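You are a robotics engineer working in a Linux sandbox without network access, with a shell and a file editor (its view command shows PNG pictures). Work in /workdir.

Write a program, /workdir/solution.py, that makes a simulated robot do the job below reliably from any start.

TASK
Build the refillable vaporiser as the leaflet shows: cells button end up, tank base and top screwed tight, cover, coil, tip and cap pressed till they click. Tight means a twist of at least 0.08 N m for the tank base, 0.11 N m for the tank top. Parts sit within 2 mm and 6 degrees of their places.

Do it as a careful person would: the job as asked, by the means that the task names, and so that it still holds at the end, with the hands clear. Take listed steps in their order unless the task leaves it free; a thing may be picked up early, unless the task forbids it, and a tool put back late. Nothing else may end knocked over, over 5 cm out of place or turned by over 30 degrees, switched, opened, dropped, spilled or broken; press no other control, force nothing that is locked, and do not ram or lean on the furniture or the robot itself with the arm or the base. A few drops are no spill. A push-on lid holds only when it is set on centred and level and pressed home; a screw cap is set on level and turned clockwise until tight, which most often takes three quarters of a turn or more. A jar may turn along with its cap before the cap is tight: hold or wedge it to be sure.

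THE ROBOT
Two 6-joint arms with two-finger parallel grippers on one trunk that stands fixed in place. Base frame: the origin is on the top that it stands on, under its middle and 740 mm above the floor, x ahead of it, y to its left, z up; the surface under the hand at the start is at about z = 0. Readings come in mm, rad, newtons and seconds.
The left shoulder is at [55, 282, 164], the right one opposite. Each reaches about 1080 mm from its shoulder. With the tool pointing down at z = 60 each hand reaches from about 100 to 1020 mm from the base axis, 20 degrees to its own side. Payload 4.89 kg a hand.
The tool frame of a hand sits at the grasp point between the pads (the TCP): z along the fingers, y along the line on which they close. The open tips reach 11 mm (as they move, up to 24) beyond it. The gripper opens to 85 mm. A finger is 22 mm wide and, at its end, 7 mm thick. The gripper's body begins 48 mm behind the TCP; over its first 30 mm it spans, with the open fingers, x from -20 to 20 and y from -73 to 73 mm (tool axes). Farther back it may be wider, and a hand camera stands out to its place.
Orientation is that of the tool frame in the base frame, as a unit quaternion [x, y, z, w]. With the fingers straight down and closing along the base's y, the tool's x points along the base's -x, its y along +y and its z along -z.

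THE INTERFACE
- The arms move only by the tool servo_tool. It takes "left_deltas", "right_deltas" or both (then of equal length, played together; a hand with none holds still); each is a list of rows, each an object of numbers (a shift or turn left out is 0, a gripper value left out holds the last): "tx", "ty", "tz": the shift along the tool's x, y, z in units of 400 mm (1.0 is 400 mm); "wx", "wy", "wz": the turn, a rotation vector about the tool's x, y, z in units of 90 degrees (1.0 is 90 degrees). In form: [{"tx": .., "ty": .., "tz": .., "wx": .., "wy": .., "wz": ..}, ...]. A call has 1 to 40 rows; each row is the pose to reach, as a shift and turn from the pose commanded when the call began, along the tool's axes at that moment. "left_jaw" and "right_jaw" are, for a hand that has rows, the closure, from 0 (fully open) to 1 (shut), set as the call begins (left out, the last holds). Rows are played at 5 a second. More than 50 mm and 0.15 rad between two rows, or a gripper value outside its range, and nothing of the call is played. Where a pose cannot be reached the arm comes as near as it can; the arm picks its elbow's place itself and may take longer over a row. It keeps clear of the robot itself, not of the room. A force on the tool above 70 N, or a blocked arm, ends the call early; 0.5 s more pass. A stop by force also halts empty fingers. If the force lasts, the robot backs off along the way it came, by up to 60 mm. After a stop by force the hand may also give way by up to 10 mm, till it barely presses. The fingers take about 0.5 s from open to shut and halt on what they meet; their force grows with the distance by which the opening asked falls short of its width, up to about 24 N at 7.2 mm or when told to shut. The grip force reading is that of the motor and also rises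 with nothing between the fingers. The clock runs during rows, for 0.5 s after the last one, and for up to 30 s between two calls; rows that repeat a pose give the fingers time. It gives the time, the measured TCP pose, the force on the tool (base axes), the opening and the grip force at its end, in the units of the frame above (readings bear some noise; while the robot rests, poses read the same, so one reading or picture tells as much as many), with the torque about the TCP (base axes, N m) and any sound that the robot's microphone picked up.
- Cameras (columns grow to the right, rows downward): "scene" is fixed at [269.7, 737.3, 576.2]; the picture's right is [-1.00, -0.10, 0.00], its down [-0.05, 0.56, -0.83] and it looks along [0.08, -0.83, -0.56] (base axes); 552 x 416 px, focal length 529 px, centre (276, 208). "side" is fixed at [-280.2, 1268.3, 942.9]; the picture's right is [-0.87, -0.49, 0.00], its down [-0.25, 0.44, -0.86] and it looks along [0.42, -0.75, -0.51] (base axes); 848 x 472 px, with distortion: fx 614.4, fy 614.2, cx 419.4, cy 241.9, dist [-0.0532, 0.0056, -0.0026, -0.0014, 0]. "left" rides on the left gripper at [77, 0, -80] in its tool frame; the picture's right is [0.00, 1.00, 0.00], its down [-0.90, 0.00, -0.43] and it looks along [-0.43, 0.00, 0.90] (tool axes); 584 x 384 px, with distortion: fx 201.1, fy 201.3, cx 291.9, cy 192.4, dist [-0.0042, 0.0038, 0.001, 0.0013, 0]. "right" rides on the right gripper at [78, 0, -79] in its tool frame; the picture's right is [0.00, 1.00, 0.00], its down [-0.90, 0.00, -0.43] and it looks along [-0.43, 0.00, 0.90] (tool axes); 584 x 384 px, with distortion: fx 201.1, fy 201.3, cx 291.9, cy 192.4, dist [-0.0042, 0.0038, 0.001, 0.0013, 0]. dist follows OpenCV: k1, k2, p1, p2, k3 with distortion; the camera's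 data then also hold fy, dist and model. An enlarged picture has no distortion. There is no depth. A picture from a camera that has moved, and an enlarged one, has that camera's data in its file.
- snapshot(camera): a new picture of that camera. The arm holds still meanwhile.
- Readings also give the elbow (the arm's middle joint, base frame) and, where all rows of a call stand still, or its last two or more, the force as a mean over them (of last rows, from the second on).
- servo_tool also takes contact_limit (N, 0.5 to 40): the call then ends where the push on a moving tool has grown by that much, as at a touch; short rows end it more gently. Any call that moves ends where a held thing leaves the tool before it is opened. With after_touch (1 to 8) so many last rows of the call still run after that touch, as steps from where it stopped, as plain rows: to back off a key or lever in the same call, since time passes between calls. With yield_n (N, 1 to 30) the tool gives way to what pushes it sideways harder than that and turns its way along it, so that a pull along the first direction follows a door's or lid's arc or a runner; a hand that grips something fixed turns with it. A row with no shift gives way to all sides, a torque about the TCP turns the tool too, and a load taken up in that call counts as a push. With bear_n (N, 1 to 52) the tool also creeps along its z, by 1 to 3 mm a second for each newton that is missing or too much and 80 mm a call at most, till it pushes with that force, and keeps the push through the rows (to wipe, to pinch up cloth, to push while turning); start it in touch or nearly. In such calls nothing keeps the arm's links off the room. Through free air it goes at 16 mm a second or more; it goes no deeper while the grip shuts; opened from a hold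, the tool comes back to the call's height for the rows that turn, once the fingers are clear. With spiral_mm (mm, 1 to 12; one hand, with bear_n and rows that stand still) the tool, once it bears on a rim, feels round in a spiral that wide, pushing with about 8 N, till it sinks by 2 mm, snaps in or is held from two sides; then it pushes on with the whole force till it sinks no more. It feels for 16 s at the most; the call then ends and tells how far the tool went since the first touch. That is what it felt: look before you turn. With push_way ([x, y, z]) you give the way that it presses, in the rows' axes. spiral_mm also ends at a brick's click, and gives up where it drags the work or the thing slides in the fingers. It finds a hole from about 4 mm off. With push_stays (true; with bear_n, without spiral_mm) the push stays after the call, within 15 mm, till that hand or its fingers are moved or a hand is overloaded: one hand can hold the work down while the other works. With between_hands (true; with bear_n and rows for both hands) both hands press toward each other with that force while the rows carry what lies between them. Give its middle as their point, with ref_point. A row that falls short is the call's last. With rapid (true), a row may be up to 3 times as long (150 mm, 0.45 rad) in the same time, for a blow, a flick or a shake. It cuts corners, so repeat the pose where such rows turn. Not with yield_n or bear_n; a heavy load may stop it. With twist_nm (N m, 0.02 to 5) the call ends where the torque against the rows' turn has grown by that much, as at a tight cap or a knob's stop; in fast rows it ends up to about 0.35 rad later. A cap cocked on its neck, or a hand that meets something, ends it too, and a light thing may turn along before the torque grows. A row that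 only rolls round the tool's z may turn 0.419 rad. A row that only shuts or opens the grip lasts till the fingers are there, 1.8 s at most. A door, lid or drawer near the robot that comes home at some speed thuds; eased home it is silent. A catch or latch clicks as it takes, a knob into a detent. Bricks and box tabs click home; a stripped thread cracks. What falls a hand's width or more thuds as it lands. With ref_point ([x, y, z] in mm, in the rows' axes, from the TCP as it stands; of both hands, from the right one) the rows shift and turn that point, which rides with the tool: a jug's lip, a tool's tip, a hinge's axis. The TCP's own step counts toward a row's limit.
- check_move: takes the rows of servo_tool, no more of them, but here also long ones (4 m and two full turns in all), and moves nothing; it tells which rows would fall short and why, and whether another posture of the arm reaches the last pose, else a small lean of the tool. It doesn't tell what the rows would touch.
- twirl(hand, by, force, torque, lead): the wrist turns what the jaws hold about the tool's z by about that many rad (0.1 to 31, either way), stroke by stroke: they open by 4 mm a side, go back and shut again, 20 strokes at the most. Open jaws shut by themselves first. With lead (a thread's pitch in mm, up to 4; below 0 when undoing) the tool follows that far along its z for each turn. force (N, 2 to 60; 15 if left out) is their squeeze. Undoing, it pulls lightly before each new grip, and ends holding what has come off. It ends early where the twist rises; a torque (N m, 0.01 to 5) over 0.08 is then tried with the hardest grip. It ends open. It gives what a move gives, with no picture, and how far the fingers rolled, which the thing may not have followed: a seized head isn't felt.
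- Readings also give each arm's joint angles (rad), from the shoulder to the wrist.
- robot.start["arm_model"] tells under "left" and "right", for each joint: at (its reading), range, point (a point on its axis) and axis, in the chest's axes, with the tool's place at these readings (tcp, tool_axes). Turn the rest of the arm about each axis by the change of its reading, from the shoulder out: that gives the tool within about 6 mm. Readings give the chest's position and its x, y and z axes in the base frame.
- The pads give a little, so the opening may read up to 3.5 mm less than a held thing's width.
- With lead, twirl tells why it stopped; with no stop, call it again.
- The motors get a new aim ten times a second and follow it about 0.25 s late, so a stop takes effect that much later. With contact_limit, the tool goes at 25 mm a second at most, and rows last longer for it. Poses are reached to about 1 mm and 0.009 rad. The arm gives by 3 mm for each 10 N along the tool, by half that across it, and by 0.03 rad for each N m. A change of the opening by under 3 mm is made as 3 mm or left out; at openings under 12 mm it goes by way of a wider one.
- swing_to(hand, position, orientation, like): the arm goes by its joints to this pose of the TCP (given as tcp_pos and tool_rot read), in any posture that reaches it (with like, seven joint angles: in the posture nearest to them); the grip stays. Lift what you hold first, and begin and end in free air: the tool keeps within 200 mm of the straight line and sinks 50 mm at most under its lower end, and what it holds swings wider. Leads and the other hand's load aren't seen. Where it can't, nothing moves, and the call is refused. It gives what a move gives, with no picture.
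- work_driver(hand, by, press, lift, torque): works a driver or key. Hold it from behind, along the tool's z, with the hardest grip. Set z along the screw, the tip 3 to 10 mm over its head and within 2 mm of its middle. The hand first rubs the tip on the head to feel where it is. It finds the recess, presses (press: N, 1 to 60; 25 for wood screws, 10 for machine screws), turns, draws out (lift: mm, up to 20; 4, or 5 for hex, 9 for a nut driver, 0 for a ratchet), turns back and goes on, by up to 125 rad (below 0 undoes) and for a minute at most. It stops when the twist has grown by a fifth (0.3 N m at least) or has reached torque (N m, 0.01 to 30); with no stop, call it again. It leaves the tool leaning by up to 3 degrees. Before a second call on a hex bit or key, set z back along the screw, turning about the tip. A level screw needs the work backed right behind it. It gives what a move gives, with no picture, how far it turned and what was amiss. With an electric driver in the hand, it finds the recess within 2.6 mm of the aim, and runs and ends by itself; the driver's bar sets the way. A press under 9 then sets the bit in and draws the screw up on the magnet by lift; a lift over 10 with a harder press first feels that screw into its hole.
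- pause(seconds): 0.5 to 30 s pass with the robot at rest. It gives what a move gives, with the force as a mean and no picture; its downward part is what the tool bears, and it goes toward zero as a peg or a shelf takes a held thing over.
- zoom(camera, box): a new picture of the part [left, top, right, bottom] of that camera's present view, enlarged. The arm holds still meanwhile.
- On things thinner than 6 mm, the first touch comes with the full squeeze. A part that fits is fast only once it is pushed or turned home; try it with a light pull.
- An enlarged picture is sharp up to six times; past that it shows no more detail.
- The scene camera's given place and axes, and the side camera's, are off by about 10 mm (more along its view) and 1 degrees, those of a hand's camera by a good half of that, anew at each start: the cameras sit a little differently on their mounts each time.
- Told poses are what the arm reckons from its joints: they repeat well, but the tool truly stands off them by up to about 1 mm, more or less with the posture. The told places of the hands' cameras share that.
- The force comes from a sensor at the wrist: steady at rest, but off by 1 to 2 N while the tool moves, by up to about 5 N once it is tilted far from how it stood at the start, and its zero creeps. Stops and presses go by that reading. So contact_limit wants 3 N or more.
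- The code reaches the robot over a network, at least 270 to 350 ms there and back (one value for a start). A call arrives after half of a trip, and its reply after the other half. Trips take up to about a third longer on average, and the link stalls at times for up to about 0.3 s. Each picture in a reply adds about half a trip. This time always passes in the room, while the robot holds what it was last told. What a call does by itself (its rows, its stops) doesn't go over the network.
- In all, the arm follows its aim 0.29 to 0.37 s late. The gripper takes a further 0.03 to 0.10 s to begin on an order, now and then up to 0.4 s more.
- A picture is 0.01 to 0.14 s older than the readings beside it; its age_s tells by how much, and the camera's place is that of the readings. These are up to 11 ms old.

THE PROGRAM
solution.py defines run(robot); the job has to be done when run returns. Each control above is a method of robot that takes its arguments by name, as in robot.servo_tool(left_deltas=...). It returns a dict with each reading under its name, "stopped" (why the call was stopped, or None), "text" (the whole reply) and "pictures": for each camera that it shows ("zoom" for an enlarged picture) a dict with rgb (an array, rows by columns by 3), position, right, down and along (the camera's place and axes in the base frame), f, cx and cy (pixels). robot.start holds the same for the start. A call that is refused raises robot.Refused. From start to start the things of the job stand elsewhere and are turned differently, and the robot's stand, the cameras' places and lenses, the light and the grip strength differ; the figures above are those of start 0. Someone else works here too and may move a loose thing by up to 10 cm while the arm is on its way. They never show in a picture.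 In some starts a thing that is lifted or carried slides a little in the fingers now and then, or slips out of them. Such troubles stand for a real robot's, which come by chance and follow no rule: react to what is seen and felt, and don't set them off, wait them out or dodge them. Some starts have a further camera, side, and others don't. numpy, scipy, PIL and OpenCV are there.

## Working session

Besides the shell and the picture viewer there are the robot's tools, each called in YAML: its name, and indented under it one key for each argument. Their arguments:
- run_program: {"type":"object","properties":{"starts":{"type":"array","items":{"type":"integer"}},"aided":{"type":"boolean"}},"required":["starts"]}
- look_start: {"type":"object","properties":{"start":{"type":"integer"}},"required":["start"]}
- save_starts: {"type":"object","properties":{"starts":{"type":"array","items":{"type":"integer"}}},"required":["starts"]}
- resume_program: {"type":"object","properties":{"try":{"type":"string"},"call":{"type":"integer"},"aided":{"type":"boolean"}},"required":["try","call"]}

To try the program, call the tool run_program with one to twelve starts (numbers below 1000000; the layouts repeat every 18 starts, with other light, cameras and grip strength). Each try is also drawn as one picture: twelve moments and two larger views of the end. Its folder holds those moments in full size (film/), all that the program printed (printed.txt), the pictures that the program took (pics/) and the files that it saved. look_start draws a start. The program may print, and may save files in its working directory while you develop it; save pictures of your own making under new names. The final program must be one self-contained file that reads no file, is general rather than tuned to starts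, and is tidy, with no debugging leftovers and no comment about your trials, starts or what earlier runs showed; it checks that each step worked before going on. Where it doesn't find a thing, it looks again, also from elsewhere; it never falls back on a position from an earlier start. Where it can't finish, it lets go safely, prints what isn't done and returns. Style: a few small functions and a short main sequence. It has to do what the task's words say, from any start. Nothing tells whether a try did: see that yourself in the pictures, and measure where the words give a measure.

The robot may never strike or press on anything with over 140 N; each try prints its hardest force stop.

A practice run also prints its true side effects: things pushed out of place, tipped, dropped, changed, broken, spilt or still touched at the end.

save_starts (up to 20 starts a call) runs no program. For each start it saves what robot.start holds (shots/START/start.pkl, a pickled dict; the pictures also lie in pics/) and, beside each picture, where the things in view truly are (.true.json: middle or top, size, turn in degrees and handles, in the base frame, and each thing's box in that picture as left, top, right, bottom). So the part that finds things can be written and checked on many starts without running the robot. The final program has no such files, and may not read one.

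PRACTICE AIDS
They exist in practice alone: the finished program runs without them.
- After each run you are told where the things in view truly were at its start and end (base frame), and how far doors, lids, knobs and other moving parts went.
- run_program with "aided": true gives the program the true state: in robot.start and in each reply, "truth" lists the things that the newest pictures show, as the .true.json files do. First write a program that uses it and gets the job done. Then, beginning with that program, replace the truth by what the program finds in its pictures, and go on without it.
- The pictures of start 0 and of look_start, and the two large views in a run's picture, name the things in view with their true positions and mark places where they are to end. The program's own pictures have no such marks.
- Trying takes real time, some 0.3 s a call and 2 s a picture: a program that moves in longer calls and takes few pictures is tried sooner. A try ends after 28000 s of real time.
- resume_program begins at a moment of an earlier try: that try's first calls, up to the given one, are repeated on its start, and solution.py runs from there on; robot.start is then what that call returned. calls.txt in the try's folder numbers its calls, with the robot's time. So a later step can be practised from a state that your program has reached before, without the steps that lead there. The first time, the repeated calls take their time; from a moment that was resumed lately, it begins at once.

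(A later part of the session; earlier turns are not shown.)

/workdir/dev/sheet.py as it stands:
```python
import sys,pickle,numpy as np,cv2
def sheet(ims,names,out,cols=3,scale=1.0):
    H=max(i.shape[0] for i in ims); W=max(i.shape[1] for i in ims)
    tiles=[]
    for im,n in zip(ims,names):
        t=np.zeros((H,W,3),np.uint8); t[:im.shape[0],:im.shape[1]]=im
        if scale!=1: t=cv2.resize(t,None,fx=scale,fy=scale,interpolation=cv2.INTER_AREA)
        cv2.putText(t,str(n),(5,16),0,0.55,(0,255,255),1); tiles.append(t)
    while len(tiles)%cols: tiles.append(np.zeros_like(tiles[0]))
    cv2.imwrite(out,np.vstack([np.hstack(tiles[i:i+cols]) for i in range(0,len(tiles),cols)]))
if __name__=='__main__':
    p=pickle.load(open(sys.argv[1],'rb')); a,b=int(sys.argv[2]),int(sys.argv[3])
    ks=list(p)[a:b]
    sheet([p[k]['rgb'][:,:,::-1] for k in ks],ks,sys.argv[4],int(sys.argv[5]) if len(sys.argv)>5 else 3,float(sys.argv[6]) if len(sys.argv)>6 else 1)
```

```bash
cd /workdir; cat src/90_main.py; cat dev/rings.py; cat dev/mkresume.py; cat dev/tail_mess.py; cat dev/part.sh
```

```text
# ------------------------------------------------------------- the sequence

def fetch(hand, part):
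    """Takes a part. Returns whether it is held as it is built in; if not, it has been moved to where that is easier."""
    grasp = choose_grasp(hand, part, checked=False)
    inspect(hand, part, yaw_of(-grasp.tool[:3, 0]) if grasp else 0)
    grasp = choose_grasp(hand, part)
    hemmed_in = grasp is None or len(part.balked) > 1 or grasp.tight and part.upset and len(part.pushes) < 2
    if hemmed_in and part is not hand.bench.parts[0] and (way := choose_push(hand, part)):
        push(hand, part, *way)
        return False
    if grasp is None:
        part.place, part.balked = None, []
        raise Setback(f"there is no way to take the {part.name}")
    take(hand, grasp)
    if not grasp.for_building:
        put_down(hand)
    return grasp.for_building


def make_room(hand):
    """Lifts both hands, and stretches the other arm upward."""
    for each in (hand, hand.other):
        each.line(shifted(each.tool, max(360 - each.tool[2, 3], 0) * Z))
    hand.bench.rebuild()
    hand.bench.admit(np.vstack([hand.spheres(), hand.other.spheres()]))
    if hand.other.route(PARKED, 85) is None:
        hand.swing(ASIDE)
    hand.other.swing(PARKED)


def advance(hand, body, part):
    """Takes the next step toward having a part built in."""
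    hand.bench.rebuild([body])
    if abs(hand.other.joints - PARKED).max() > .3:
        make_room(hand)
    elif hand.bench.in_doubt or body.place is None or part.place is None and not part.laid:
        find_parts(hand)
        part.laid |= part.brought and (part.place is None or bool(part.mistaken))
    elif not body.measured:
        inspect(hand, body, yaw_of(body.place[:3, 0]))
        body.measured = True
    elif part.laid:
        fasten(hand, body, part)
    elif not workable(hand, body.place, 0 if body.height > 77 else 4):
        body.measured = False
        fetch(hand, body)
    else:
        seat = sight_seat(hand, body, part)
        if fetch(hand, part):
            lay(hand, body, part, seat)
            fasten(hand, body, part)


def recover(hand, body):
    """Gets the hand empty and clear of the work. What has slipped out over its seat may lie there."""
    if (grasp := hand.grasp) is not None and (grasp.part.laid or not holding(hand, grasp.width)):
        if grasp.for_building and body.place is not None:
            grasp.part.laid |= norm((hand.tool @ grasp.hold)[:2, 3] - carry(body.place, grasp.part.seat)[:2]) < 5
        let_go(hand)
    if hand.tool[2, 3] < 220 and joints_for(shifted(hand.tool, 40 * Z), hand.side) is not None:
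        hand.rise(40)
    if hand.grasp is not None:
        put_down(hand)


def build_in(hand, body, part):
    """Works at a part till it is in and fast. Returns whether it is."""
    hand.wariness, troubled, last_setback = 0, False, None
    for _ in range(MOST_STEPS):
        try:
            if troubled:
                recover(hand, body)
            troubled = False
            advance(hand, body, part)
        except (Setback, hand.robot.Refused) as setback:
            print(f"Setback: {setback}")
            hand.bench.in_doubt |= str(setback) == last_setback
            troubled, last_setback = True, str(setback)
        if part not in hand.bench.parts:
            return True
    return False


def withdraw(hand, body):
    """Leaves the work; what the hand can't take anywhere else, it sets down on the spot."""
    try:
        recover(hand, body)
    except (Setback, hand.robot.Refused):
        if hand.grasp is not None:
            hand.line(shifted(hand.tool, -hand.tool[2, 3] * Z), 4, contact_limit=4)
            let_go(hand)
            hand.rise(60)


def run(robot):
    body, *parts = make_kit()
    bench = Bench([body, *parts])
    hand, other = Hand(robot, "left", bench), Hand(robot, "right", bench)
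    hand.other, other.other = other, hand
    for part in parts:
        if not build_in(hand, body, part):
            break
    withdraw(hand, body)
    left = [part.name for part in parts if part in bench.parts]
    print("Not done: " + ", ".join(left) if left else "The vaporiser is built.")
exec(open('/workdir/dev/lib.py').read())
def fits_of(views,part,point):
    out=[]
    for T,rating in identify(views,part,[point],13)[:8]:
        if rating>.05:
            F=T
            for _ in range(2): F,borne=fit(views,part,F,vec(3,3,4,.2,.2,0))
            out.append((borne,rating,T,F))
    return sorted(out,key=lambda r:-r[0])
for d in sorted(sum((glob.glob(f'/workdir/runs/{a}*') for a in sys.argv[1:]),[])):
    name=d.split('/')[-1]; M=[m for m in pickle.load(open(d+'/meta.pkl','rb')) if m.get('identify')=='measure' and 'ring' in m['part']]
    b=None; last=None
    for m in M:
        if not m['truth']: continue
        t=m['truth'][-1][1]; key=(m['part'],tuple(t['centre']))
        if key==last or m['truth'][-1][0]<m['views'][0]-300 or (t['tilt']<2 and t['centre'][2]>15 and m['views'][0]%3): continue
        last=key
        if b is None: b,L,V,fits=loadrun(name)
        part=part_named(m['part']); part.upset=True; r=fits_of([V[n] for n in m['views']],part,m['spots'][0])
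        tl=lambda T: np.degrees(np.arccos(np.clip(T[2,2],-1,1)))
        print(name[:3],name[9:],m['views'][0],m['part'][:4],'true',t['tilt'],t['centre'][2],'|',' | '.join(f"b{x:.2f} r{g:.2f} {tl(T):.0f}>{tl(F):.0f} d{(carry(F,part.middle)-t['centre']).round(1)}" for x,g,T,F in r[:2]).replace('  ',' '),flush=True)
# python dev/mkresume.py RUN BUILT COUNT >> solution.py : goes on from a moment of an earlier try
exec(open('/workdir/dev/lib.py').read())
b,L,V,fits=loadrun(sys.argv[1]); n,c=int(sys.argv[2]),int(sys.argv[3])
print(f'''
MOST_STEPS = 16
def _run(robot):
    body, *parts = make_kit(); bench = Bench([body, *parts[{n}:]]); bench.tint = np.array({b.tint.tolist()}); bench.surveys = 1
    bench.board_edge[:] = 450
    robot.start["pictures"] = {{n: dict(rgb=np.zeros((384,584,3)), f=201.1, cx=292, cy=192) for n in ("left", "right")}}
    hand, other = Hand(robot, "left", bench), Hand(robot, "right", bench); hand.other, other.other = other, hand
    hand.mount = np.array({L.mount.tolist()}); hand.tuned = True
    for p in parts[:{n}]: body.absorb(p)
    STATE['in'] = ['x']; hand.rise(max(230 - hand.tool[2, 3], 1))
    for part in parts[{n}:{n + c}]:
        if not build_in(hand, body, part): break
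    withdraw(hand, body); print([p.name for p in bench.parts])
''')

MOST_STEPS = 21
def _run(robot):
    body, *parts = make_kit(); bench = Bench([body, *parts])
    hand, other = Hand(robot, "left", bench), Hand(robot, "right", bench); hand.other, other.other = other, hand
    chance = np.random.default_rng(int(np.sum(robot.start['pictures']['left']['rgb'], dtype=np.int64)))
    STATE['in'] = ['x']; bench.rebuild([body]); make_room(hand); find_parts(hand)
    for k in chance.permutation(11):
        part = parts[k]
        if chance.uniform() > (.35 if 'cell' in part.name else .7) or part.place is None: continue
        try:
            try:
                inspect(hand, part, 0); grasp = choose_grasp(hand, part)
                if grasp is None: continue
                take(hand, grasp)
                way = (body.place[:3, 3] - hand.tool[:3, 3]) * (1, 1, 0)
                if chance.uniform() < .3:
                    hand.servo(between(hand.aim, shifted(hand.aim, 45 * Z), 16), grasp.opening)
                else:
                    hand.travel(shifted(hand.tool, chance.uniform(0, max(1 - 130 / norm(way), 0)) * way + (chance.uniform(170, 240) - hand.tool[2, 3]) * Z))
                    hand.servo(between(hand.aim, shifted(hand.aim, unit(way) * chance.uniform(30, 80)), 28), grasp.opening)
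                hand.grasp = None; log('PRINT DROP', part.name, hand.tool[:3, 3])
                hand.rise(max(130 - hand.tool[2, 3], 1))
            except (Setback, robot.Refused) as e:
                log('PRINT mess', e); recover(hand, body)
        except (Setback, robot.Refused) as e: log('PRINT mess2', e)
    bench.in_doubt = True; broken = False; failed = []
    for part in parts:
        log('PRINT PART', part.name, robot.n)
        if not broken:
            if not build_in(hand, body, part): broken = True; failed.append(part.name); withdraw(hand, body)
            continue
        for _ in range(8):
            try:
                if part.place is None: find_parts(hand)
                elif fetch(hand, part): put_down(hand); break
            except (Setback, robot.Refused) as e:
                log('PRINT Setback', e); withdraw(hand, body)
        else: failed.append(part.name)
    withdraw(hand, body); print('failed', failed)
#!/bin/bash
# dev/part.sh RUN "part" [lines]
awk -v p="PRINT PART $2" 'index($0,p)==1{f=1;print;next} /^PRINT PART/{f=0} f' /workdir/runs/$1/log.txt | grep -v "search\|fit k\|STILL\|INSPECT\|SIGHT\|measure k.* body\|check_move every\|RECOVER\|^   #.* l[0-9]* jaw=[84]5" | awk -v p="$2" '!/identify/ || index($0,p)' | sed 's/ Tz [-0-9.]*//; s/ changed by as much as was asked//; s/ cpu.*//; s/array//g; s/  */ /g' | cut -c1-190 | head -${3:-60}
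```

```bash
cd /workdir; cat src/10_geometry.py src/30_arm.py src/50_motion.py
```

```text
"""Builds the refillable vaporiser of the leaflet. Lengths are in mm, angles in rad."""
import copy
import itertools
import re
import time
from dataclasses import dataclass, field
from functools import cached_property, lru_cache

import cv2
import numpy as np
from numpy.linalg import inv, norm
from scipy import ndimage
from scipy.optimize import least_squares
from scipy.spatial import cKDTree
from scipy.spatial.transform import Rotation

X, Y, Z = np.eye(3)
DEG = np.pi / 180


class Setback(Exception):
    """A step went wrong in a way that a new look and a new try may mend."""


# ------------------------------------------------------------------ geometry

def vec(*values):
    return np.array(values, float)


def unit(v):
    return v / (norm(v, axis=-1, keepdims=True) + 1e-12)


def turn(rotation_vector):
    return cv2.Rodrigues(np.asarray(rotation_vector, float))[0]


def rotation_vector(R):
    return Rotation.from_matrix(R).as_rotvec()


def angle_between(a, b):
    return np.arccos(np.clip(unit(a) @ unit(b), -1, 1))


def pose(place=(0, 0, 0), axes=np.eye(3)):
    T = np.eye(4)
    T[:3, :3], T[:3, 3] = axes, place
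    return T


def carry(T, points):
    return points @ T[:3, :3].T + T[:3, 3]


def shifted(T, shift):
    return pose(shift) @ T


def turned(T, rotation, pivot):
    return pose(pivot, turn(rotation)) @ pose(-pivot) @ T


def heading(yaw, pitch=0.0):
    """Axes of a tool that points down and leans by pitch, its camera trailing."""
    return turn(yaw * Z) @ turn(-pitch * Y) @ np.diag([-1.0, 1.0, -1.0])


def yaw_of(direction):
    return np.arctan2(direction[1], direction[0])


def circle(count):
    return np.arange(count) * 2 * np.pi / count


def thinned(rows, count):
    """At most so many of the rows, spread evenly but without a pattern."""
    return rows[(np.arange(count) * 0.618034 % 1 * len(rows)).astype(int)] if len(rows) > count else rows


def between(a, b, step, turn_step=0.13):
    """Poses on the straight way from a to b, without a."""
    shift, rotation = b[:3, 3] - a[:3, 3], rotation_vector(b[:3, :3] @ a[:3, :3].T)
    count = int(max(norm(shift) / step, norm(rotation) / turn_step)) + 1
    return [pose(a[:3, 3] + k * shift, turn(k * rotation) @ a[:3, :3]) for k in np.arange(1, count + 1) / count]


# ------------------------------------------------------- the arms' geometry

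SHOULDER = vec(60, -420, 164)
JOINT_LOW = vec(-2.9, -1.55, 0.25, -1.05, 0.35, -2.98)
JOINT_HIGH = vec(2.9, 1.85, 2.74, 4.65, 2.75, 2.98)
POLE = vec(*[(-0.25 * (z - 90), 0, z, 26) for z in range(110, 1000, 25)])        # spheres: x, y, z, radius
STAND = vec((0, 0, 15, 58), (0, 0, 55, 45), (60, -420, 0, 76), (60, 420, 0, 76), *POLE,
            *[(x, 0, 88, 30) for x in range(-110, 51, 20)])


def arm_spheres(joints, side):
    """For rows of joint angles: spheres (x, y, z, radius) that fill the arm, and the tool's poses."""
    pan, lift, elbow, wrist, bend, roll = (angle[:, None] for angle in np.atleast_2d(joints).T)
    out, inward = np.cos(pan) * X + np.sin(pan) * Y, np.cos(pan) * Y - np.sin(pan) * X
    droop = lift + elbow - wrist
    link = np.cos(droop) * out - np.sin(droop) * Z
    along = np.sin(bend) * np.cross(inward, link) + np.cos(bend) * inward
    across = -np.cos(roll) * link - np.sin(roll) * np.cross(along, link)
    upper = 425 * (np.sin(lift) * out + np.cos(lift) * Z)
    fore = 392 * (np.sin(lift + elbow) * out + np.cos(lift + elbow) * Z)
    knee = SHOULDER + 7 * inward + upper
    hub = knee + fore + 127 * inward + 100 * link
    spheres = ([(SHOULDER + k * inward, 66) for k in (0, 70, 140)] + [(SHOULDER - 90 * Z + 0 * out, 64)]
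               + [(SHOULDER + 138 * inward + k * upper, 56) for k in np.arange(1, 8) / 8]
               + [(knee + k * inward, 61) for k in (5, 70, 135)] + [(knee + k * fore, 45) for k in np.arange(1, 9) / 9]
               + [(knee + fore + k * inward, 47) for k in (-15, 35, 85, 130)] + [(hub - k * link, 47) for k in (50, 120)]
               + [(hub + k * along, 46) for k in (-15, 35, 85)])
    mirror = vec(1, -side, 1)
    tool = np.tile(np.eye(4), (len(out), 1, 1))
    tool[:, :3, 0], tool[:, :3, 2], tool[:, :3, 3] = across * mirror, along * mirror, (hub + 242 * along) * mirror
    tool[:, :3, 1] = np.cross(tool[:, :3, 2], tool[:, :3, 0])
    return np.stack([np.c_[at * mirror, np.full(len(out), r)] for at, r in spheres], 1), tool


def joints_for(tool, side, limited=True):
    """The joint angles (elbow up) for a pose of the tool, or None."""
    mirror = vec(1, -side, 1)
    across, along = tool[:3, 0] * mirror, tool[:3, 2] * mirror
    hub = tool[:3, 3] * mirror - 242 * along - SHOULDER
    reach = np.sqrt(max(hub[0] ** 2 + hub[1] ** 2 - 134 ** 2, 0))
    pan = yaw_of(hub) - np.arctan2(134, reach)
    out, inward = vec(np.cos(pan), np.sin(pan), 0), vec(-np.sin(pan), np.cos(pan), 0)
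    droop = np.arctan2(-along @ out, -along[2])
    link = np.cos(droop) * out - np.sin(droop) * Z
    far, high = reach - 100 * np.cos(droop), hub[2] + 100 * np.sin(droop)
    elbow = np.arccos(np.clip((far ** 2 + high ** 2 - 425 ** 2 - 392 ** 2) / (2 * 425 * 392), -1, 1))
    lift = np.arctan2(far, high) - np.arctan2(392 * np.sin(elbow), 425 + 392 * np.cos(elbow))
    roll = np.arctan2(-across @ np.cross(along, link), -across @ link)
    joints = vec(pan, lift, elbow, lift + elbow - droop, angle_between(along, inward), roll)
    return joints if not limited or (reach > 60 and (joints > JOINT_LOW).all() and (joints < JOINT_HIGH).all()) else None


def fingertip(opening):
    """How far the fingertips reach beyond the grasp point."""
    return np.sqrt(57.5 ** 2 - (opening / 2 - 5.7) ** 2) - 33


def pad_spheres(opening):
    return vec(*[(x, side * (opening / 2 + 3.4), fingertip(opening) - back, 3.8)
                 for x in (-7.5, -2.5, 2.5, 7.5) for side in (-1, 1) for back in (3.5, 9, 15, 24, 33)])


def hand_spheres(opening):
    """Camera, palm, housing and finger links, in the tool's frame."""
    y, z = opening / 2, fingertip(opening)
    half = ([(0, 25, -68, 24), (0, 54, -84, 22), (-44, 6, -93, 18), (-44, 6, -117, 18)]
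            + [(x, y + 10, z - back, 6) for x in (-3, 3) for back in (19, 27, 35)]
            + [(0, y + 16 + k * (40 - y), z - 48 - k * (z + 16), 16) for k in (0, .33, .67, 1)]
            + [(x, y + 8, z - 52, 13) for x in (-8, 8)])
    return vec((83, 0, -92, 33), (50, 0, -125, 18), (0, 0, -120, 44), (0, 0, -88, 40),
               *half, *[(x, -y, z, r) for x, y, z, r in half])


def finger_blocks(opening):
    y, z = opening / 2, fingertip(opening)
    return [Block((-11.5, low, -60), (11.5, low + 12, z + .5)) for low in (y - .3, -y - 11.7)]


def spheres_at(tools, spheres):
    places = np.einsum("nij,kj->nki", tools[:, :3, :3], spheres[:, :3]) + tools[:, None, :3, 3]
    return np.dstack([places, np.broadcast_to(spheres[:, 3], places.shape[:2])])


def gap_between(a, b):
    """The least gap between two sets of spheres, for each row."""
    return (norm(a[..., :, None, :3] - b[..., None, :, :3], axis=-1) - a[..., :, None, 3] - b[..., None, :, 3]).min((-1, -2))


# -------------------------------------------------------------------- motion

GIVE = 0.3      # mm by which the arm gives along the tool for each newton
BOARD_SLOPE = 0.51
TALLEST = 190   # that anything but a leaflet is taken to be
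PARKED = vec(1.6, -0.05, 0.6, 3.1, np.pi / 2, 0)      # stretched upward, out of the other arm's way
ASIDE = vec(0, -0.35, 1.0, 0.65, np.pi / 2, 0)
MOST_STEPS = 30


class Bench:
    """What the arms have to keep clear of."""

    def __init__(self, parts):
        self.front_edge, self.back_wall, self.right_wall = -60.0, 630.0, -530.0
        self.unseen = (150, 600)                             # x and y beyond which the bench is out of sight
        self.rows = np.arange(-800.0, 1000.0, 4.0)
        self.board_edge = np.full(len(self.rows), 380.0)     # for each row, where a leaning leaflet begins
        self.clutter = np.zeros((0, 3))
        self.level = 80.0       # till the bench is charted, anything may stand this high anywhere
        self.parts = parts      # the body, and the parts that are still loose
        self.tint = None        # of the bench top in the hand's pictures
        self.surveys = 0
        self.in_doubt = False   # whether all of this should be looked at anew
        self.tree = None

    def rebuild(self, without=()):
        clouds = [carry(part.place, part.skin) - down * Z for part in self.parts if part.place is not None and part not in without
                  for down in np.arange(0, 1 + part.on_post() * part.post, 5)]
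        self.tree = cKDTree(np.vstack([self.clutter, vec(0, 0, 0)] + clouds))

    def admit(self, spheres):
        """Moves the walls back to where they leave room for spheres that are known to be free."""
        x, y, _, r = spheres.T
        self.back_wall, self.right_wall = max(self.back_wall, (x + r).max() + 4), min(self.right_wall, (y - r).min() - 4)

    def holds(self, spots):
        x, y = spots[..., 0], spots[..., 1]
        back = np.minimum(self.back_wall, np.interp(y, self.rows, self.board_edge))
        return (x > self.front_edge) & (x < back - 6) & (y > self.right_wall)

    def gap(self, spheres):
        """For each row of spheres, the least gap to the room and to the things on the bench, up to 40 mm."""
        x, y, z, r = np.moveaxis(spheres, -1, 0)
        to_unseen = np.max([self.unseen[0] - x, self.unseen[1] - y, z - TALLEST], 0)
        gap = np.min([y - self.right_wall, self.back_wall - x, to_unseen], 0)
        edge = ndimage.minimum_filter1d(self.board_edge, 3)
        for aside in (0, -15, 15, -40, 40, -70, 70):
            ahead = np.interp(y + aside, self.rows, edge) - x
            board = np.maximum(0.89 * ahead + 0.45 * z, z - 270)
            gap = np.minimum(gap, np.hypot(np.maximum(board, 0), aside) + np.minimum(board, 0) * (aside == 0))
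        low = z - r < TALLEST + 40
        gap[low] = np.minimum(gap[low], self.tree.query(spheres[low][:, :3], distance_upper_bound=120)[0])
        return np.minimum((gap - r).min(-1), 40)


class Hand:
    """An arm with its gripper and camera."""

    def __init__(self, robot, name, bench):
        self.robot, self.name, self.bench, self.side = robot, name, bench, 1 if name == "left" else -1
        self.mount, self.other = NOMINAL_MOUNT, None
        self.grasp = None                   # how it holds a part, while it does
        self.clicked = self.tuned = False
        self.wariness = 0                   # further room that it leaves to the robot, once a move was cut short for that
        self.bumps = self.planning_since = 0
        self.lens = robot.start["pictures"][name]
        self.read(robot.start)
        self.aim = self.tool                # the pose last commanded, from which rows count

    def read(self, reply):
        self.tool = pose(reply[self.name + "_tcp_pos"], Rotation.from_quat(reply[self.name + "_tool_rot"]).as_matrix())
        self.force, self.torque = (vec(*reply[self.name + key]) for key in ("_contact_force", "_torque"))
        self.opening, self.grip_force = reply[self.name + "_gripper_width"], reply[self.name + "_gripper_force"]
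        self.joints = joints_for(self.tool, self.side, limited=False)
        self.clicked |= bool(re.search("heard.*(snap|click)", reply["text"]))
        self.wariness += 6 * ("would meet" in reply["text"])

    def rows(self, poses):
        steps = [inv(self.aim) @ T for T in poses]
        return [dict(zip(("tx", "ty", "tz", "wx", "wy", "wz"),
                         np.r_[S[:3, 3] / 400, rotation_vector(S[:3, :3]) / (np.pi / 2)].tolist())) for S in steps]

    def servo(self, poses, opening=None, **options):
        """Plays the poses, one a row. Returns the last reply."""
        if opening is not None:
            options[self.name + "_jaw"] = float(np.clip(1 - opening / 85, 0, 1))
        for first in range(0, len(poses), 40):
            batch = poses[first:first + 40]
            reply = self.robot.servo_tool(**{self.name + "_deltas": self.rows(batch)}, **options)
            self.read(reply)
            off = norm(self.tool[:3, 3] - batch[-1][:3, 3])
            if reply["stopped"] or off > 4.5 and "bear_n" not in options:
                self.aim = self.tool
                break
            if "bear_n" in options:
                push = np.clip(self.force[2], 0, options["bear_n"])
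                self.aim = self.tool @ pose((min(push / 3, 1) + GIVE * push) * Z)
                break
            self.aim = between(batch[-1], self.tool, off / 3.5 + 1e-9)[0] if off < 2.5 else self.tool
        return reply

    def line(self, goal, step=30, **options):
        return self.servo(between(self.aim, goal, step) + [goal], **options)

    def rise(self, height):
        self.line(shifted(self.tool, height * Z), 15)

    def relax(self):
        self.line(self.tool)

    def roll(self, angle, step, **options):
        """Turns about the axis of what it holds, else about its own; clockwise from above where the angle is positive."""
        count = int(abs(angle) / step) + 1
        turns = [angle * min(k / count, 1) for k in range(1, count + 3)]
        pivot, axis = (0 * Z, Z) if self.grasp is None else (self.grasp.hold[:3, 3], -self.grasp.hold[:3, 2])
        return self.servo([self.aim @ turned(np.eye(4), by * axis, pivot) for by in turns], **options)

    def jaws(self, opening):
        return self.servo([self.aim] * 2, opening)

    def pause(self, seconds=0.5):
        self.read(self.robot.pause(seconds=seconds))

    def zoom(self, corner, share):
        """An enlarged picture of a share of the camera's view, from a corner given in shares too."""
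        box = np.r_[corner, corner + share] * np.tile(np.shape(self.lens["rgb"])[1::-1], 2)
        return View(self.robot.zoom(camera=self.name, box=box.tolist())["pictures"]["zoom"], self)

    def picture(self, points, margin):
        """An enlarged picture that holds the points, with a margin."""
        seen = carry(inv(self.tool @ self.mount), points)
        pixels = np.vstack([self.lens["f"] * (seen[:, :2] + side * margin) / np.maximum(seen[:, 2:], 1) for side in (-1, 1)])
        shares = (pixels + (self.lens["cx"], self.lens["cy"])) / np.shape(self.lens["rgb"])[1::-1]
        share = np.clip(np.ptp(shares, axis=0).max(), 1 / 6, 1)
        return self.zoom(np.clip((shares.min(0) + shares.max(0) - share) / 2, 0, 1 - share), share)

    def spheres(self):
        arm, tools = arm_spheres(self.joints, self.side)
        hand = np.vstack([hand_spheres(self.opening), pad_spheres(self.opening)])
        return np.hstack([arm, spheres_at(tools, hand)])[0]

    def gaps(self, joints, opening, load=None, touching=False):
        """For rows of joint angles, the least gap to anything. Pads and load may be touching the bench top."""
        arm, tools = arm_spheres(joints, self.side)
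        hand, tips = spheres_at(tools, hand_spheres(opening)), pad_spheres(opening)
        if load is not None:
            tips = np.vstack([tips, np.c_[load, np.full(len(load), 2.0)]])
        tips = spheres_at(tools, tips)
        moving = np.hstack([arm[:, 4:] + (0, 0, 0, 4), hand])
        lowest = np.hstack([moving[:, 7:]] + [tips] * (not touching))
        others = np.vstack([STAND + (0, 0, 0, 6), self.other.spheres() + (0, 0, 0, 20)])
        to_robot = np.min([gap_between(np.hstack([arm[:, 1:3], moving, tips[:, ::7]]), others),
                           gap_between(np.hstack([arm[:, 22:], hand, tips[:, ::7]]), arm[:, :10]) - 24,
                           gap_between(arm[:, 4:11], POLE) - 36, gap_between(hand[:, :1], arm[:, 14:25])], 0)
        to_top = (lowest[..., 2] - lowest[..., 3]).min(1) + 5 - self.bench.level
        to_things = self.bench.gap(np.hstack([arm[:, 4:22] + (0, 0, 0, 14), moving[:, 18:], tips]))
        return np.min([to_things, to_top, to_robot - self.wariness], 0)

    def room(self, poses, opening, load=None):
        """The least gap at each of the tool's poses; far below zero where the arm doesn't reach."""
        joints = [joints_for(T, self.side) for T in poses]
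        reached = np.array([j is not None for j in joints])
        gaps = np.full(len(poses), -999.0)
        if reached.any():
            gaps[reached] = self.gaps(vec(*[j for j in joints if j is not None]), opening, load, touching=True)
        return gaps

    def load(self):
        return np.zeros((0, 3)) if self.grasp is None else self.grasp.part.outposts(self.grasp.hold)

    def route(self, goal, opening):
        """Joint angles that lead to the goal through free air, or None."""
        def gaps(way):
            return self.gaps(way, opening, self.load())

        def lifted(joints, height, aside=(0, 0)):
            tool = arm_spheres(joints, self.side)[1][0]
            low = carry(tool, np.vstack([pad_spheres(opening)[:, :3], self.load()]))[:, 2].min()
            higher = joints_for(shifted(tool, vec(*aside, max(height - low, 0))), self.side)
            return joints if higher is None else higher

        def detour():
            height, middle = chance.uniform(headroom, 330), (self.joints + goal) / 2 + chance.normal(0, .4, 6)
            up, down = (lifted(end, height, chance.normal(0, 25, 2)) for end in (self.joints, goal))
            return [up, np.clip(middle, JOINT_LOW, JOINT_HIGH), down]

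        def rated(stops, margin):
            stops = [self.joints, *stops, goal]
            way = np.vstack([np.linspace(a, b, int(abs(b - a).max() / 0.025) + 2)[1:] for a, b in zip(stops, stops[1:])])
            gain = 0.4 * np.arange(len(way))
            needed = np.minimum(np.clip(min(first, last), 3, margin), np.minimum(first + gain, last + gain[::-1])) - 1.5
            if (gaps(way[::6]) < needed[::6]).any() or ((found := gaps(way)) < needed).any():
                return np.inf, way
            return len(way) + np.maximum(25 - found, 0).sum(), way
        if goal is None:
            return None
        first, last = gaps(vec(self.joints, goal))
        near = norm((arm_spheres(goal, self.side)[1][0] - self.tool)[:2, 3]) < 115
        headroom = max(95, self.bench.parts[0].height + 15)
        chance = np.random.default_rng(self.bumps)
        plain = [[]] * int(near) + [[lifted(self.joints, z), lifted(goal, z)] for z in headroom + vec(0, 40, 90, 160)]
        for count, margin in ((0, 12), (40, 12), (0, 6), (150, 6))[self.bumps > 0:] if last >= -4 else ():
            ways = [detour() for _ in range(count)] or plain
            cost, way = min((rated(stops, margin) for stops in ways), key=lambda pair: pair[0])
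            if cost < np.inf:
                return way
        return None

    def swing(self, joints, opening=None):
        """Goes through free air to the joint angles, setting the jaws on the way."""
        self.bench.rebuild()
        if (way := self.route(joints, max(self.opening, opening or 0))) is None:
            raise Setback(f"the {self.name} arm finds no free way")
        dense, poses = arm_spheres(way, self.side)[1], [self.aim]
        for k, (T, after) in enumerate(zip(dense, dense[1:])):
            step = inv(poses[-1]) @ after
            longest = 25 if k < 4 or k > len(dense) - 6 else 43
            if norm(step[:3, 3]) > longest or norm(rotation_vector(step[:3, :3])) > 0.13:
                poses += between(poses[-1], T, 45, 0.14)
        reply = self.servo(poses[1:] + between(poses[-1], dense[-1], 45, 0.14) + [dense[-1]], opening)
        self.bumps = self.bumps + 1 if "force" in str(reply["stopped"]) else 0
        if reply["stopped"] or norm(self.tool[:3, 3] - dense[-1][:3, 3]) > 6:
            raise Setback(f"the {self.name} arm fell short: {reply['stopped'] or 'it keeps clear of the robot'}")

    def may_go(self, first, last, opening):
        """Whether there is a free way to the first pose, and the robot lets the arm take it and go on to the last."""
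        if (way := self.route(joints_for(first, self.side), opening)) is None:
            return False
        poses = [*arm_spheres(way[::-(len(way) // 30 + 1)][::-1], self.side)[1], *between(first, last, 15)]
        return "short" not in self.robot.check_move(**{self.name + "_deltas": self.rows(poses[-40:])})["text"]

    def travel(self, goal, opening=None):
        self.swing(joints_for(goal, self.side), opening)

    def viewpoint(self, point, axes, distance, slant=0.0):
        """The tool's pose for a look at a point, along a line that slants from the tool's z toward the fingers."""
        return pose(point - axes @ (self.mount[:3, 3] + distance * turn(-slant * Y) @ Z), axes)
```

```bash
cd /workdir; dev/part.sh 063_start149 "tank top" 30; echo; dev/part.sh 063_start146 "seal ring" 45
```

```text
PRINT PART tank top 780
 grasp None
 identify tank top 0.21 [ 13.5 -83.3 8. ] yaw 30.0 z[0.772, 0.446, 0.454] (vs truth@787 [-0.2 0. 0.5] tilt 62 yaw 168.0)
 measure k[243, 244] tank top 63:0.54 0:0.32 63:0.49 63:0.53 63:0.28 90:0.29 180:0.31 90:0.24 [ 13.5 -83.2 8. ] yaw 30.4 z[0.769, 0.451, 0.454] (vs truth@787 [-0.3 0.2 0.5] tilt 62 yaw 168.0
 grasp None
 push plan None
PRINT Setback: there is no way to take the tank top
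 #788 t1590 l4 p 147.4 -75.4 145.5 F 0.4 1.1 0.2 w 44.9 0.0 
FIND_PARTS
 identify tank top 0.21 [ 15.3 -83.1 8. ] yaw 32.1 z[0.755, 0.473, 0.454] (vs truth@823 [1.3 0.5 0.5] tilt 62 yaw 168.0)
 grasp None
 identify tank top 0.21 [ 13.4 -83. 8. ] yaw 28.6 z[0.782, 0.427, 0.454] (vs truth@834 [-0.2 0.2 0.5] tilt 62 yaw 168.0)
 measure k[249, 250] tank top 63:0.45 0:0.29 63:0.45 63:0.43 63:0.28 90:0.28 180:0.30 90:0.29 [ 13.3 -82.9 8. ] yaw 29.2 z[0.778, 0.435, 0.454] (vs truth@834 [-0.4 0.4 0.5] tilt 62 yaw 168.0
 grasp None
 push plan None
PRINT Setback: there is no way to take the tank top
 #835 t1710 l4 p 146.9 -74.9 145.2 F 0.6 1.2 -0.2 w 44.9 0.1 
FIND_PARTS
 identify tank top 0.26 [ 14.6 -83.6 8. ] yaw 32.1 z[0.755, 0.473, 0.454] (vs truth@870 [0.6 0.1 0.5] tilt 62 yaw 168.0)
 grasp None
 identify tank top 0.22 [ 13.9 -83.7 8. ] yaw 31.4 z[0.761, 0.464, 0.454] (vs truth@881 [ 0. -0.1 0.5] tilt 62 yaw 168.0)
 measure k[255, 256] tank top 63:0.48 0:0.32 63:0.48 63:0.44 63:0.24 90:0.28 90:0.31 63:0.30 [ 13.7 -83.5 8. ] yaw 31.0 z[0.764, 0.459, 0.454] (vs truth@881 [-0.1 0. 0.5] tilt 62 yaw 168.0)
 grasp None
 push plan None
PRINT Setback: there is no way to take the tank top
 #882 t1824 l4 p 147.2 -75.2 145.5 F 1 1.3 0.6 w 44.9 0.0 
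FIND_PARTS
 identify tank top 0.24 [ 14.4 -83.1 8. ] yaw 31.4 z[0.761, 0.464, 0.454] (vs truth@917 [0.5 0.5 0.5] tilt 62 yaw 168.0)
 grasp None
 identify tank top 0.21 [ 13.5 -83.2 8. ] yaw 28.6 z[0.782, 0.427, 0.454] (vs truth@928 [-0.1 -0.1 0.5] tilt 62 yaw 168.0)

PRINT PART seal ring 474
 grasp None
 identify seal ring 0.27 [ 329.7 -132. 11.7] yaw -152.8 z[-0.51, -0.263, 0.819] (vs truth@480 [ 0.7 0.5 -0.8] tilt 37 yaw -91.0)
 measure k[156, 157] seal ring 35:0.49 35:0.48 0:0.38 35:0.40 0:0.37 35:0.41 35:0.37 [ 329.6 -132. 11.7] yaw -156.8 z[-0.527, -0.226, 0.819] (vs truth@480 [ 0.6 0.6 -0.8] tilt 37 yaw -91.0)
 grasp None
 push plan (([ 353.3, -121.9, 44. ]), ([ 0., 0., -1.]), ([0.92, 0.39, 0. ]), ([-46. , -19.7, 0. ]))
PUSH seal ring
 #482 t965 l24 jaw=9 p 352.6 -121.7 64.3 F -1 0.2 -0.9 w 9.2 0.1 
 #483 t967 l4 contact=4 p 352.7 -122.1 48.1 F 0 -0.1 -0.3 w 9.2 0.0 
 #484 t970 l10 contact=3 p 352.9 -122.4 39.4 F -0.4 -0.5 -0.3 w 9.7 0.6 stopped in row 9
 #485 t971 l2 p 352.7 -122.2 41 F -1.5 -0.2 0.2 w 9.2 0.1 
 #486 t975 l14 contact=8 p 306.4 -142 41 F -0.6 -0.3 -0.4 w 9.2 0.1 
 #487 t977 l2 p 311.3 -139.4 41 F -0.9 -0.3 -0.3 w 9.2 0.0 
 #488 t978 l4 p 311.6 -139.2 61.8 F -0.3 -0.1 -0.8 w 9.2 0.0 
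FIND_PARTS
 identify seal ring 0.01 [-35.4 207. 11.7] yaw -153.8 z[-0.515, -0.253, 0.819] (vs truth@523 [-323.4 350.5 28.2] tilt 90 yaw -105.0)
FIND_PARTS
 identify seal ring 0.00 None 
FIND_PARTS
 identify seal ring 0.01 [-36.6 324.1 11.7] yaw -155.2 z[-0.52, -0.241, 0.819] (vs truth@593 [-324.5 467.6 28.2] tilt 90 yaw -105.0)
FIND_PARTS
 identify seal ring 0.01 [-35. 206.7 11.7] yaw -160.0 z[-0.539, -0.196, 0.819] (vs truth@628 [-323. 350.3 28.2] tilt 90 yaw -105.0)
FIND_PARTS
 identify seal ring 0.01 [288. 407.7 11.7] yaw 45.1 z[0.405, 0.406, 0.819] (vs truth@663 [ 1.7 552.4 28.2] tilt 90 yaw -105.0)
FIND_PARTS
 identify seal ring 0.01 [-35.1 177.4 11.7] yaw -156.9 z[-0.527, -0.225, 0.819] (vs truth@698 [-323.1 321. 28.2] tilt 90 yaw -105.0)
FIND_PARTS
 identify seal ring 0.00 None 
FIND_PARTS
 identify seal ring 0.00 None 
FIND_PARTS
 identify seal ring 0.00 None 
FIND_PARTS
 identify seal ring 0.00 None 
FIND_PARTS
 identify seal ring 0.01 [-45.5 251.6 11.7] yaw -123.2 z[-0.314, -0.48, 0.819] (vs truth@873 [-333.1 394.8 28.2] tilt 90 yaw -105.0)
FIND_PARTS
 identify seal ring 0.00 None 
FIND_PARTS
 identify seal ring 0.02 [-35.6 313.9 11.7] yaw 160.7 z[-0.542, 0.189, 0.819] (vs truth@943 [-323.6 458.3 28.2] tilt 90 yaw -105.0)
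FIND_PARTS
 identify seal ring 0.00 None 
FIND_PARTS
 identify seal ring 0.01 [-53.6 299.8 11.7] yaw -50.6 z[0.364, -0.443, 0.819] (vs truth@1013 [-339.9 443. 28.2] tilt 90 yaw -105.0)
FIND_PARTS
```

```bash
cd /workdir; cat /tmp/sh.py; cat dev/lib.py | head -60; grep -n "measure.*ring" runs/063_start151/log.txt runs/063_start147/log.txt runs/060_start131/log.txt runs/059_start122/log.txt | cut -c1-260
```

```text
import sys,glob,cv2
sys.path.insert(0,'/workdir/dev')
from sheet import sheet
d=sys.argv[1]; fs=[glob.glob(f'/workdir/runs/{d}/k{int(k):03d}_*')[0] for k in sys.argv[2:]]
sheet([cv2.imread(f) for f in fs],[f.split('/')[-1] for f in fs],'/tmp/s.png',3 if len(fs)!=4 else 2,.8)
import glob,pickle,sys
exec(''.join(open(f).read() for f in sorted(glob.glob('/workdir/src/*.py'))))
np.set_printoptions(precision=2, suppress=True, linewidth=200)
class FakeHand:
    def __init__(s,d): s.tool,s.mount,s.opening,s.name=d['tool'],d['mount'],d['opening'],d['hand']
def load(run):
    P=pickle.load(open(f'/workdir/runs/{run}/pics.pkl','rb')); V={}
    for k,d in P.items():
        v=View(d,FakeHand(d)); v.items=d.get('items'); v.key=k; V[int(k.split('_')[0])]=v
    return V
def overlay(view,items,scale=2):
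    im=cv2.resize(view.rgb[:,:,::-1],None,fx=scale,fy=scale,interpolation=cv2.INTER_CUBIC)
    for pieces,T in items:
        for q in view.trace(pieces,inv(view.camera)@T)[1]:
            cv2.circle(im,tuple(np.round((q+.5)*scale-.5).astype(int).tolist()),1,(255,0,255),-1)
    return im
def profile(views,T,rmax,z0,z1,res=.1):
    """edge energy of circles (r,z) about T's axis: geometric mean over views"""
    rs=np.arange(0,rmax,res); zs=np.arange(z0,z1,res); a=circle(90); out=[]
    for v in views:
        m=np.zeros((len(zs),len(rs)))
        for i,z in enumerate(zs):
            P=np.stack([rs[:,None]*np.cos(a),rs[:,None]*np.sin(a),np.full((len(rs),len(a)),z)],-1)
            px=v.project(carry(T,P)); n=unit(np.roll(px,-1,1)-np.roll(px,1,1))[...,::-1]*(1,-1)
            g=norm(v.colours(px+n*.7,1.0)-v.colours(px-n*.7,1.0),axis=-1); t=norm(v.colours(px+n[...,::-1]*(.7,-.7),1.0)-v.colours(px-n[...,::-1]*(.7,-.7),1.0),axis=-1)
            m[i]=(np.maximum(g-2*t,0)/(g+4)*v.shows(px)).mean(1)
        out.append(m)
    m=np.mean(out,0)
    pk=(m==ndimage.maximum_filter(m,7))&(m>.08)
    L=sorted([(round(zs[i],1),round(rs[j],1),round(m[i,j],2)) for i,j in zip(*np.nonzero(pk)) if rs[j]>1.5],key=lambda t:-t[2])[:24]
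    return m,sorted(L)
class R0:
    start={'text':'','pictures':{n:dict(rgb=np.zeros((384,584,3)),f=201.1,cx=292,cy=192) for n in('left','right')}}
for n in('left','right'):
    R0.start.update({n+'_tcp_pos':[400,0,300],n+'_tool_rot':[0,1,0,0],n+'_contact_force':[0,0,0],n+'_torque':[0,0,0],n+'_gripper_width':85,n+'_gripper_force':0})
def fake():
    b=Bench(make_kit()); b.rebuild(); L,R=Hand(R0,'left',b),Hand(R0,'right',b); L.other,R.other=R,L; L.joints=ASIDE; R.joints=PARKED; return b,L,R
import json
RUNS=sorted(glob.glob('/workdir/runs/019_*')+glob.glob('/workdir/runs/020_*'))
def dataset(k):
    b,L,R=fake(); R.joints=ASIDE; run=RUNS[k]; P=pickle.load(open(run+'/pics.pkl','rb')); out={}
    for key,d in P.items():
        L.tool=d['tool']; L.opening=d['opening']; L.joints=joints_for(L.tool,1,False)
        v=View(d,L); v.key=key; out.setdefault(key.split('_')[1].split()[0],[]).append(v)
    T={}
    for t in json.load(open(run+'/truth.json')):
        if not any(norm(vec(*t['centre'])-u['centre'])<4 for u in T.get(t['name'],[])): T.setdefault(t['name'],[]).append(t)
    return b,L,R,out,T
TRUTH_NAME = {'body': 'vaporiser body', 'first cell': 'battery cell', 'second cell': 'battery cell', 'cover': 'cell cover', 'coil': 'heating coil', 'tube': 'tank tube'}
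def truth_of(T,p): return T[TRUTH_NAME.get(p.name,p.name)][-1 if p.name=='second cell' else 0]
def scene(k):
    b,L,R=fake(); d=pickle.load(open(f'/workdir/dev/scene{k}.pkl','rb')); b.parts=make_kit(); vars(b).update(d['bench']); b.level=0; L.mount=d['mount']
    for p in b.parts: p.place=d['places'][p.name]
    return b,L,R
def loadrun(name):
    d=glob.glob(f'/workdir/runs/{name}*')[0]; M=pickle.load(open(d+'/meta.pkl','rb')); b,L,R=fake(); V={}
    fits=[m for m in M if 'fit' in m]; L.mount=fits[0]['mount'] if fits else NOMINAL_MOUNT
    files=sorted(glob.glob(d+'/pics/*_zoom.png'),key=lambda f:int(f.split('/')[-1].split('_')[0]))
    class Lazy(dict):
        def __missing__(s,n):
runs/063_start151/log.txt:90:  measure k[12, 13] seal ring 0:0.56 0:0.39 [ 283.7 -281.    14. ] yaw 0.0 z[0.0, 0.0, 1.0] (vs truth@95 [-0.3 -0.  -0.2] tilt 0 yaw -90.0)
runs/063_start151/log.txt:511:  measure k[112, 113] air ring 0:0.80 35:0.51 35:0.47 0:0.32 35:0.46 35:0.45 35:0.42 [ 283.7 -229.2   14. ] yaw 0.0 z[0.0, 0.0, 1.0] (vs truth@162 [-0.3 -0.2  0.5] tilt 0 yaw -90.0)
runs/063_start151/log.txt:681:  measure k[154, 155] seal ring 0:0.42 35:0.44 35:0.38 0:0.26 35:0.34 35:0.36 35:0.32 [ 285.  -282.8   11.7] yaw 0.7 z[0.574, 0.007, 0.819] (vs truth@162 [-1.   0.2 -2.8] tilt 19 yaw -96.0)
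runs/063_start151/log.txt:722:  measure k[160, 161] seal ring 0:0.38 35:0.42 35:0.42 0:0.38 35:0.38 35:0.42 35:0.36 [ 285.1 -281.7   11.7] yaw -28.3 z[0.505, -0.272, 0.819] (vs truth@162 [-1.   0.8 -2.8] tilt 19 yaw -96.0)
runs/063_start151/log.txt:763:  measure k[166, 167] seal ring 0:0.40 35:0.43 35:0.42 0:0.36 35:0.37 35:0.38 35:0.39 [ 285.6 -281.8   11.7] yaw -32.1 z[0.486, -0.305, 0.819] (vs truth@162 [-0.6  0.6 -2.8] tilt 19 yaw -96.0)
runs/063_start151/log.txt:805:  measure k[172, 173] seal ring 0:0.41 35:0.44 35:0.42 0:0.37 35:0.36 35:0.37 35:0.37 [ 285.7 -281.3   11.7] yaw -34.3 z[0.474, -0.323, 0.819] (vs truth@162 [-0.4  1.1 -2.8] tilt 19 yaw -96.0)
runs/063_start151/log.txt:847:  measure k[178, 179] seal ring 35:0.42 35:0.32 0:0.31 35:0.32 35:0.33 0:0.26 35:0.26 [ 288.  -282.6   11.7] yaw -19.7 z[0.54, -0.193, 0.819] (vs truth@162 [ 2.   0.  -2.8] tilt 19 yaw -96.0)
runs/063_start151/log.txt:889:  measure k[184, 185] seal ring 35:0.41 35:0.36 0:0.37 35:0.31 0:0.25 35:0.28 35:0.30 35:0.28 [ 288.3 -282.3   11.7] yaw -13.5 z[0.558, -0.134, 0.819] (vs truth@162 [ 2.3  0.5 -2.8] tilt 19 yaw -96.0)
runs/063_start151/log.txt:930:  measure k[190, 191] seal ring 35:0.44 35:0.32 0:0.33 35:0.32 35:0.28 0:0.27 35:0.27 [ 288.6 -282.7   11.7] yaw -15.5 z[0.553, -0.153, 0.819] (vs truth@162 [ 2.6  0.1 -2.8] tilt 19 yaw -96.0)
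runs/063_start147/log.txt:45:  measure k[0, 1] seal ring 0:0.51 0:0.36 [ 333.8 -231.9   14. ] yaw 0.0 z[0.0, 0.0, 1.0] (vs truth@67 [-0.2 -0.9 -0.2] tilt 0 yaw -90.0)
runs/063_start147/log.txt:141:  measure k[24, 25] air ring 0:0.48 0:0.36 90:0.22 [ 334.4 -180.2   14. ] yaw 0.0 z[0.0, 0.0, 1.0] (vs truth@127 [-0.6 -1.2  0.5] tilt 2 yaw -90.0)
runs/063_start147/log.txt:687:  measure k[158, 159] air ring 35:0.64 35:0.29 35:0.29 0:0.28 0:0.26 35:0.29 35:0.26 35:0.24 [ 334.7 -184.5   12.5] yaw -73.8 z[0.16, -0.551, 0.819] (vs truth@463 [-0.7 -1.4  0.4] tilt 34 yaw -69.0)
runs/063_start147/log.txt:730:  measure k[164, 165] air ring 35:0.40 0:0.32 35:0.28 35:0.25 0:0.27 35:0.25 35:0.27 35:0.29 [ 337.3 -192.8   12.5] yaw -67.3 z[0.222, -0.529, 0.819] (vs truth@516 [-0.9 -0.6  0.4] tilt 31 yaw -65.0)
runs/063_start147/log.txt:773:  measure k[170, 171] air ring 35:0.40 0:0.33 35:0.27 35:0.31 0:0.27 35:0.28 35:0.26 35:0.28 [ 338.3 -196.1   12.5] yaw -67.4 z[0.22, -0.53, 0.819] (vs truth@569 [-0.9  0.   1.4] tilt 29 yaw -64.0)
runs/063_start147/log.txt:816:  measure k[176, 177] air ring 35:0.13 35:0.13 0:0.18 35:0.15 90:0.14 35:0.15 90:0.14 90:0.11 None 
runs/063_start147/log.txt:851:  measure k[182, 183] air ring 35:0.34 0:0.33 35:0.30 35:0.27 0:0.24 35:0.22 35:0.25 90:0.20 [ 339.8 -196.7   12.5] yaw -83.3 z[0.067, -0.57, 0.819] (vs truth@668 [ 0.1 -0.7  1.4] tilt 29 yaw -64.0)
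runs/063_start147/log.txt:888:  measure k[188, 189] air ring 35:0.38 0:0.33 35:0.30 35:0.27 0:0.24 35:0.28 35:0.23 90:0.17 [ 339.1 -196.9   12.5] yaw -77.7 z[0.122, -0.56, 0.819] (vs truth@714 [-0.5 -0.8  1.4] tilt 29 yaw -64.0)
runs/063_start147/log.txt:931:  measure k[194, 195] air ring 35:0.35 0:0.33 35:0.28 0:0.26 35:0.26 35:0.25 35:0.24 90:0.18 [ 339.7 -198.5   12.5] yaw -81.3 z[0.087, -0.567, 0.819] (vs truth@767 [-1.  -1.5  1.4] tilt 27 yaw -63.0)
runs/063_start147/log.txt:1055:  measure k[220, 221] seal ring 35:0.35 0:0.27 35:0.30 35:0.25 0:0.26 35:0.22 35:0.23 35:0.21 [ 345.8 -164.8   11.7] yaw 42.2 z[0.425, 0.385, 0.819] (vs truth@861 [-0.4 -0.2  0.2] tilt 149 yaw -17.0)
runs/063_start147/log.txt:1088:  measure k[222, 223] seal ring 0:0.38 35:0.36 35:0.31 0:0.22 35:0.29 35:0.29 35:0.24 35:0.26 [ 353.6 -164.8    0. ] yaw 0.0 z[0.0, 0.0, 1.0] (vs truth@908 [-1.4 -0.8 -7.2] tilt 150 yaw -41.0)
runs/063_start147/log.txt:1120:  measure k[225, 226] seal ring 35:0.36 0:0.32 35:0.23 0:0.23 35:0.26 35:0.23 35:0.22 [ 353.7 -165.5   11.7] yaw 27.7 z[0.508, 0.267, 0.819] (vs truth@951 [-0.4 -1.   4.2] tilt 150 yaw -41.0)
runs/063_start147/log.txt:1147:  measure k[227, 228] seal ring 0:0.35 35:0.33 35:0.33 35:0.31 0:0.24 35:0.26 35:0.24 [ 353.5 -165.     0. ] yaw 0.0 z[0.0, 0.0, 1.0] (vs truth@991 [-1.5 -1.  -7.2] tilt 150 yaw -41.0)
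runs/059_start122/log.txt:362:  measure k[80, 81] air ring 0:0.76 0:0.31 [ 234.5 -128.7   14. ] yaw 0.0 z[0.0, 0.0, 1.0] (vs truth@247 [0.5 0.3 0.5] tilt 0 yaw -90.0)
runs/059_start122/log.txt:418:  measure k[90, 91] air ring 0:0.50 0:0.27 [ 264.5 -176.8    0. ] yaw 0.0 z[0.0, 0.0, 1.0] (vs truth@305 [ 0.5  0.2 -2.5] tilt 171 yaw -158.0)
runs/059_start122/log.txt:465:  measure k[98, 99] air ring 0:0.47 0:0.29 [ 264.4 -176.5    0. ] yaw 0.0 z[0.0, 0.0, 1.0] (vs truth@357 [ 0.4  0.5 -2.5] tilt 171 yaw -158.0)
runs/059_start122/log.txt:512:  measure k[106, 107] air ring 0:0.46 0:0.26 [ 264.8 -177.2    0. ] yaw 0.0 z[0.0, 0.0, 1.0] (vs truth@409 [ 0.8 -0.2 -2.5] tilt 171 yaw -158.0)
runs/059_start122/log.txt:559:  measure k[114, 115] air ring 0:0.45 0:0.25 [ 265.2 -176.7    0. ] yaw 0.0 z[0.0, 0.0, 1.0] (vs truth@461 [ 1.2  0.3 -2.5] tilt 171 yaw -158.0)
runs/059_start122/log.txt:707:  measure k[146, 147] seal ring 0:0.28 0:0.29 None 
runs/059_start122/log.txt:741:  measure k[152, 153] seal ring 0:0.31 0:0.28 None 
```

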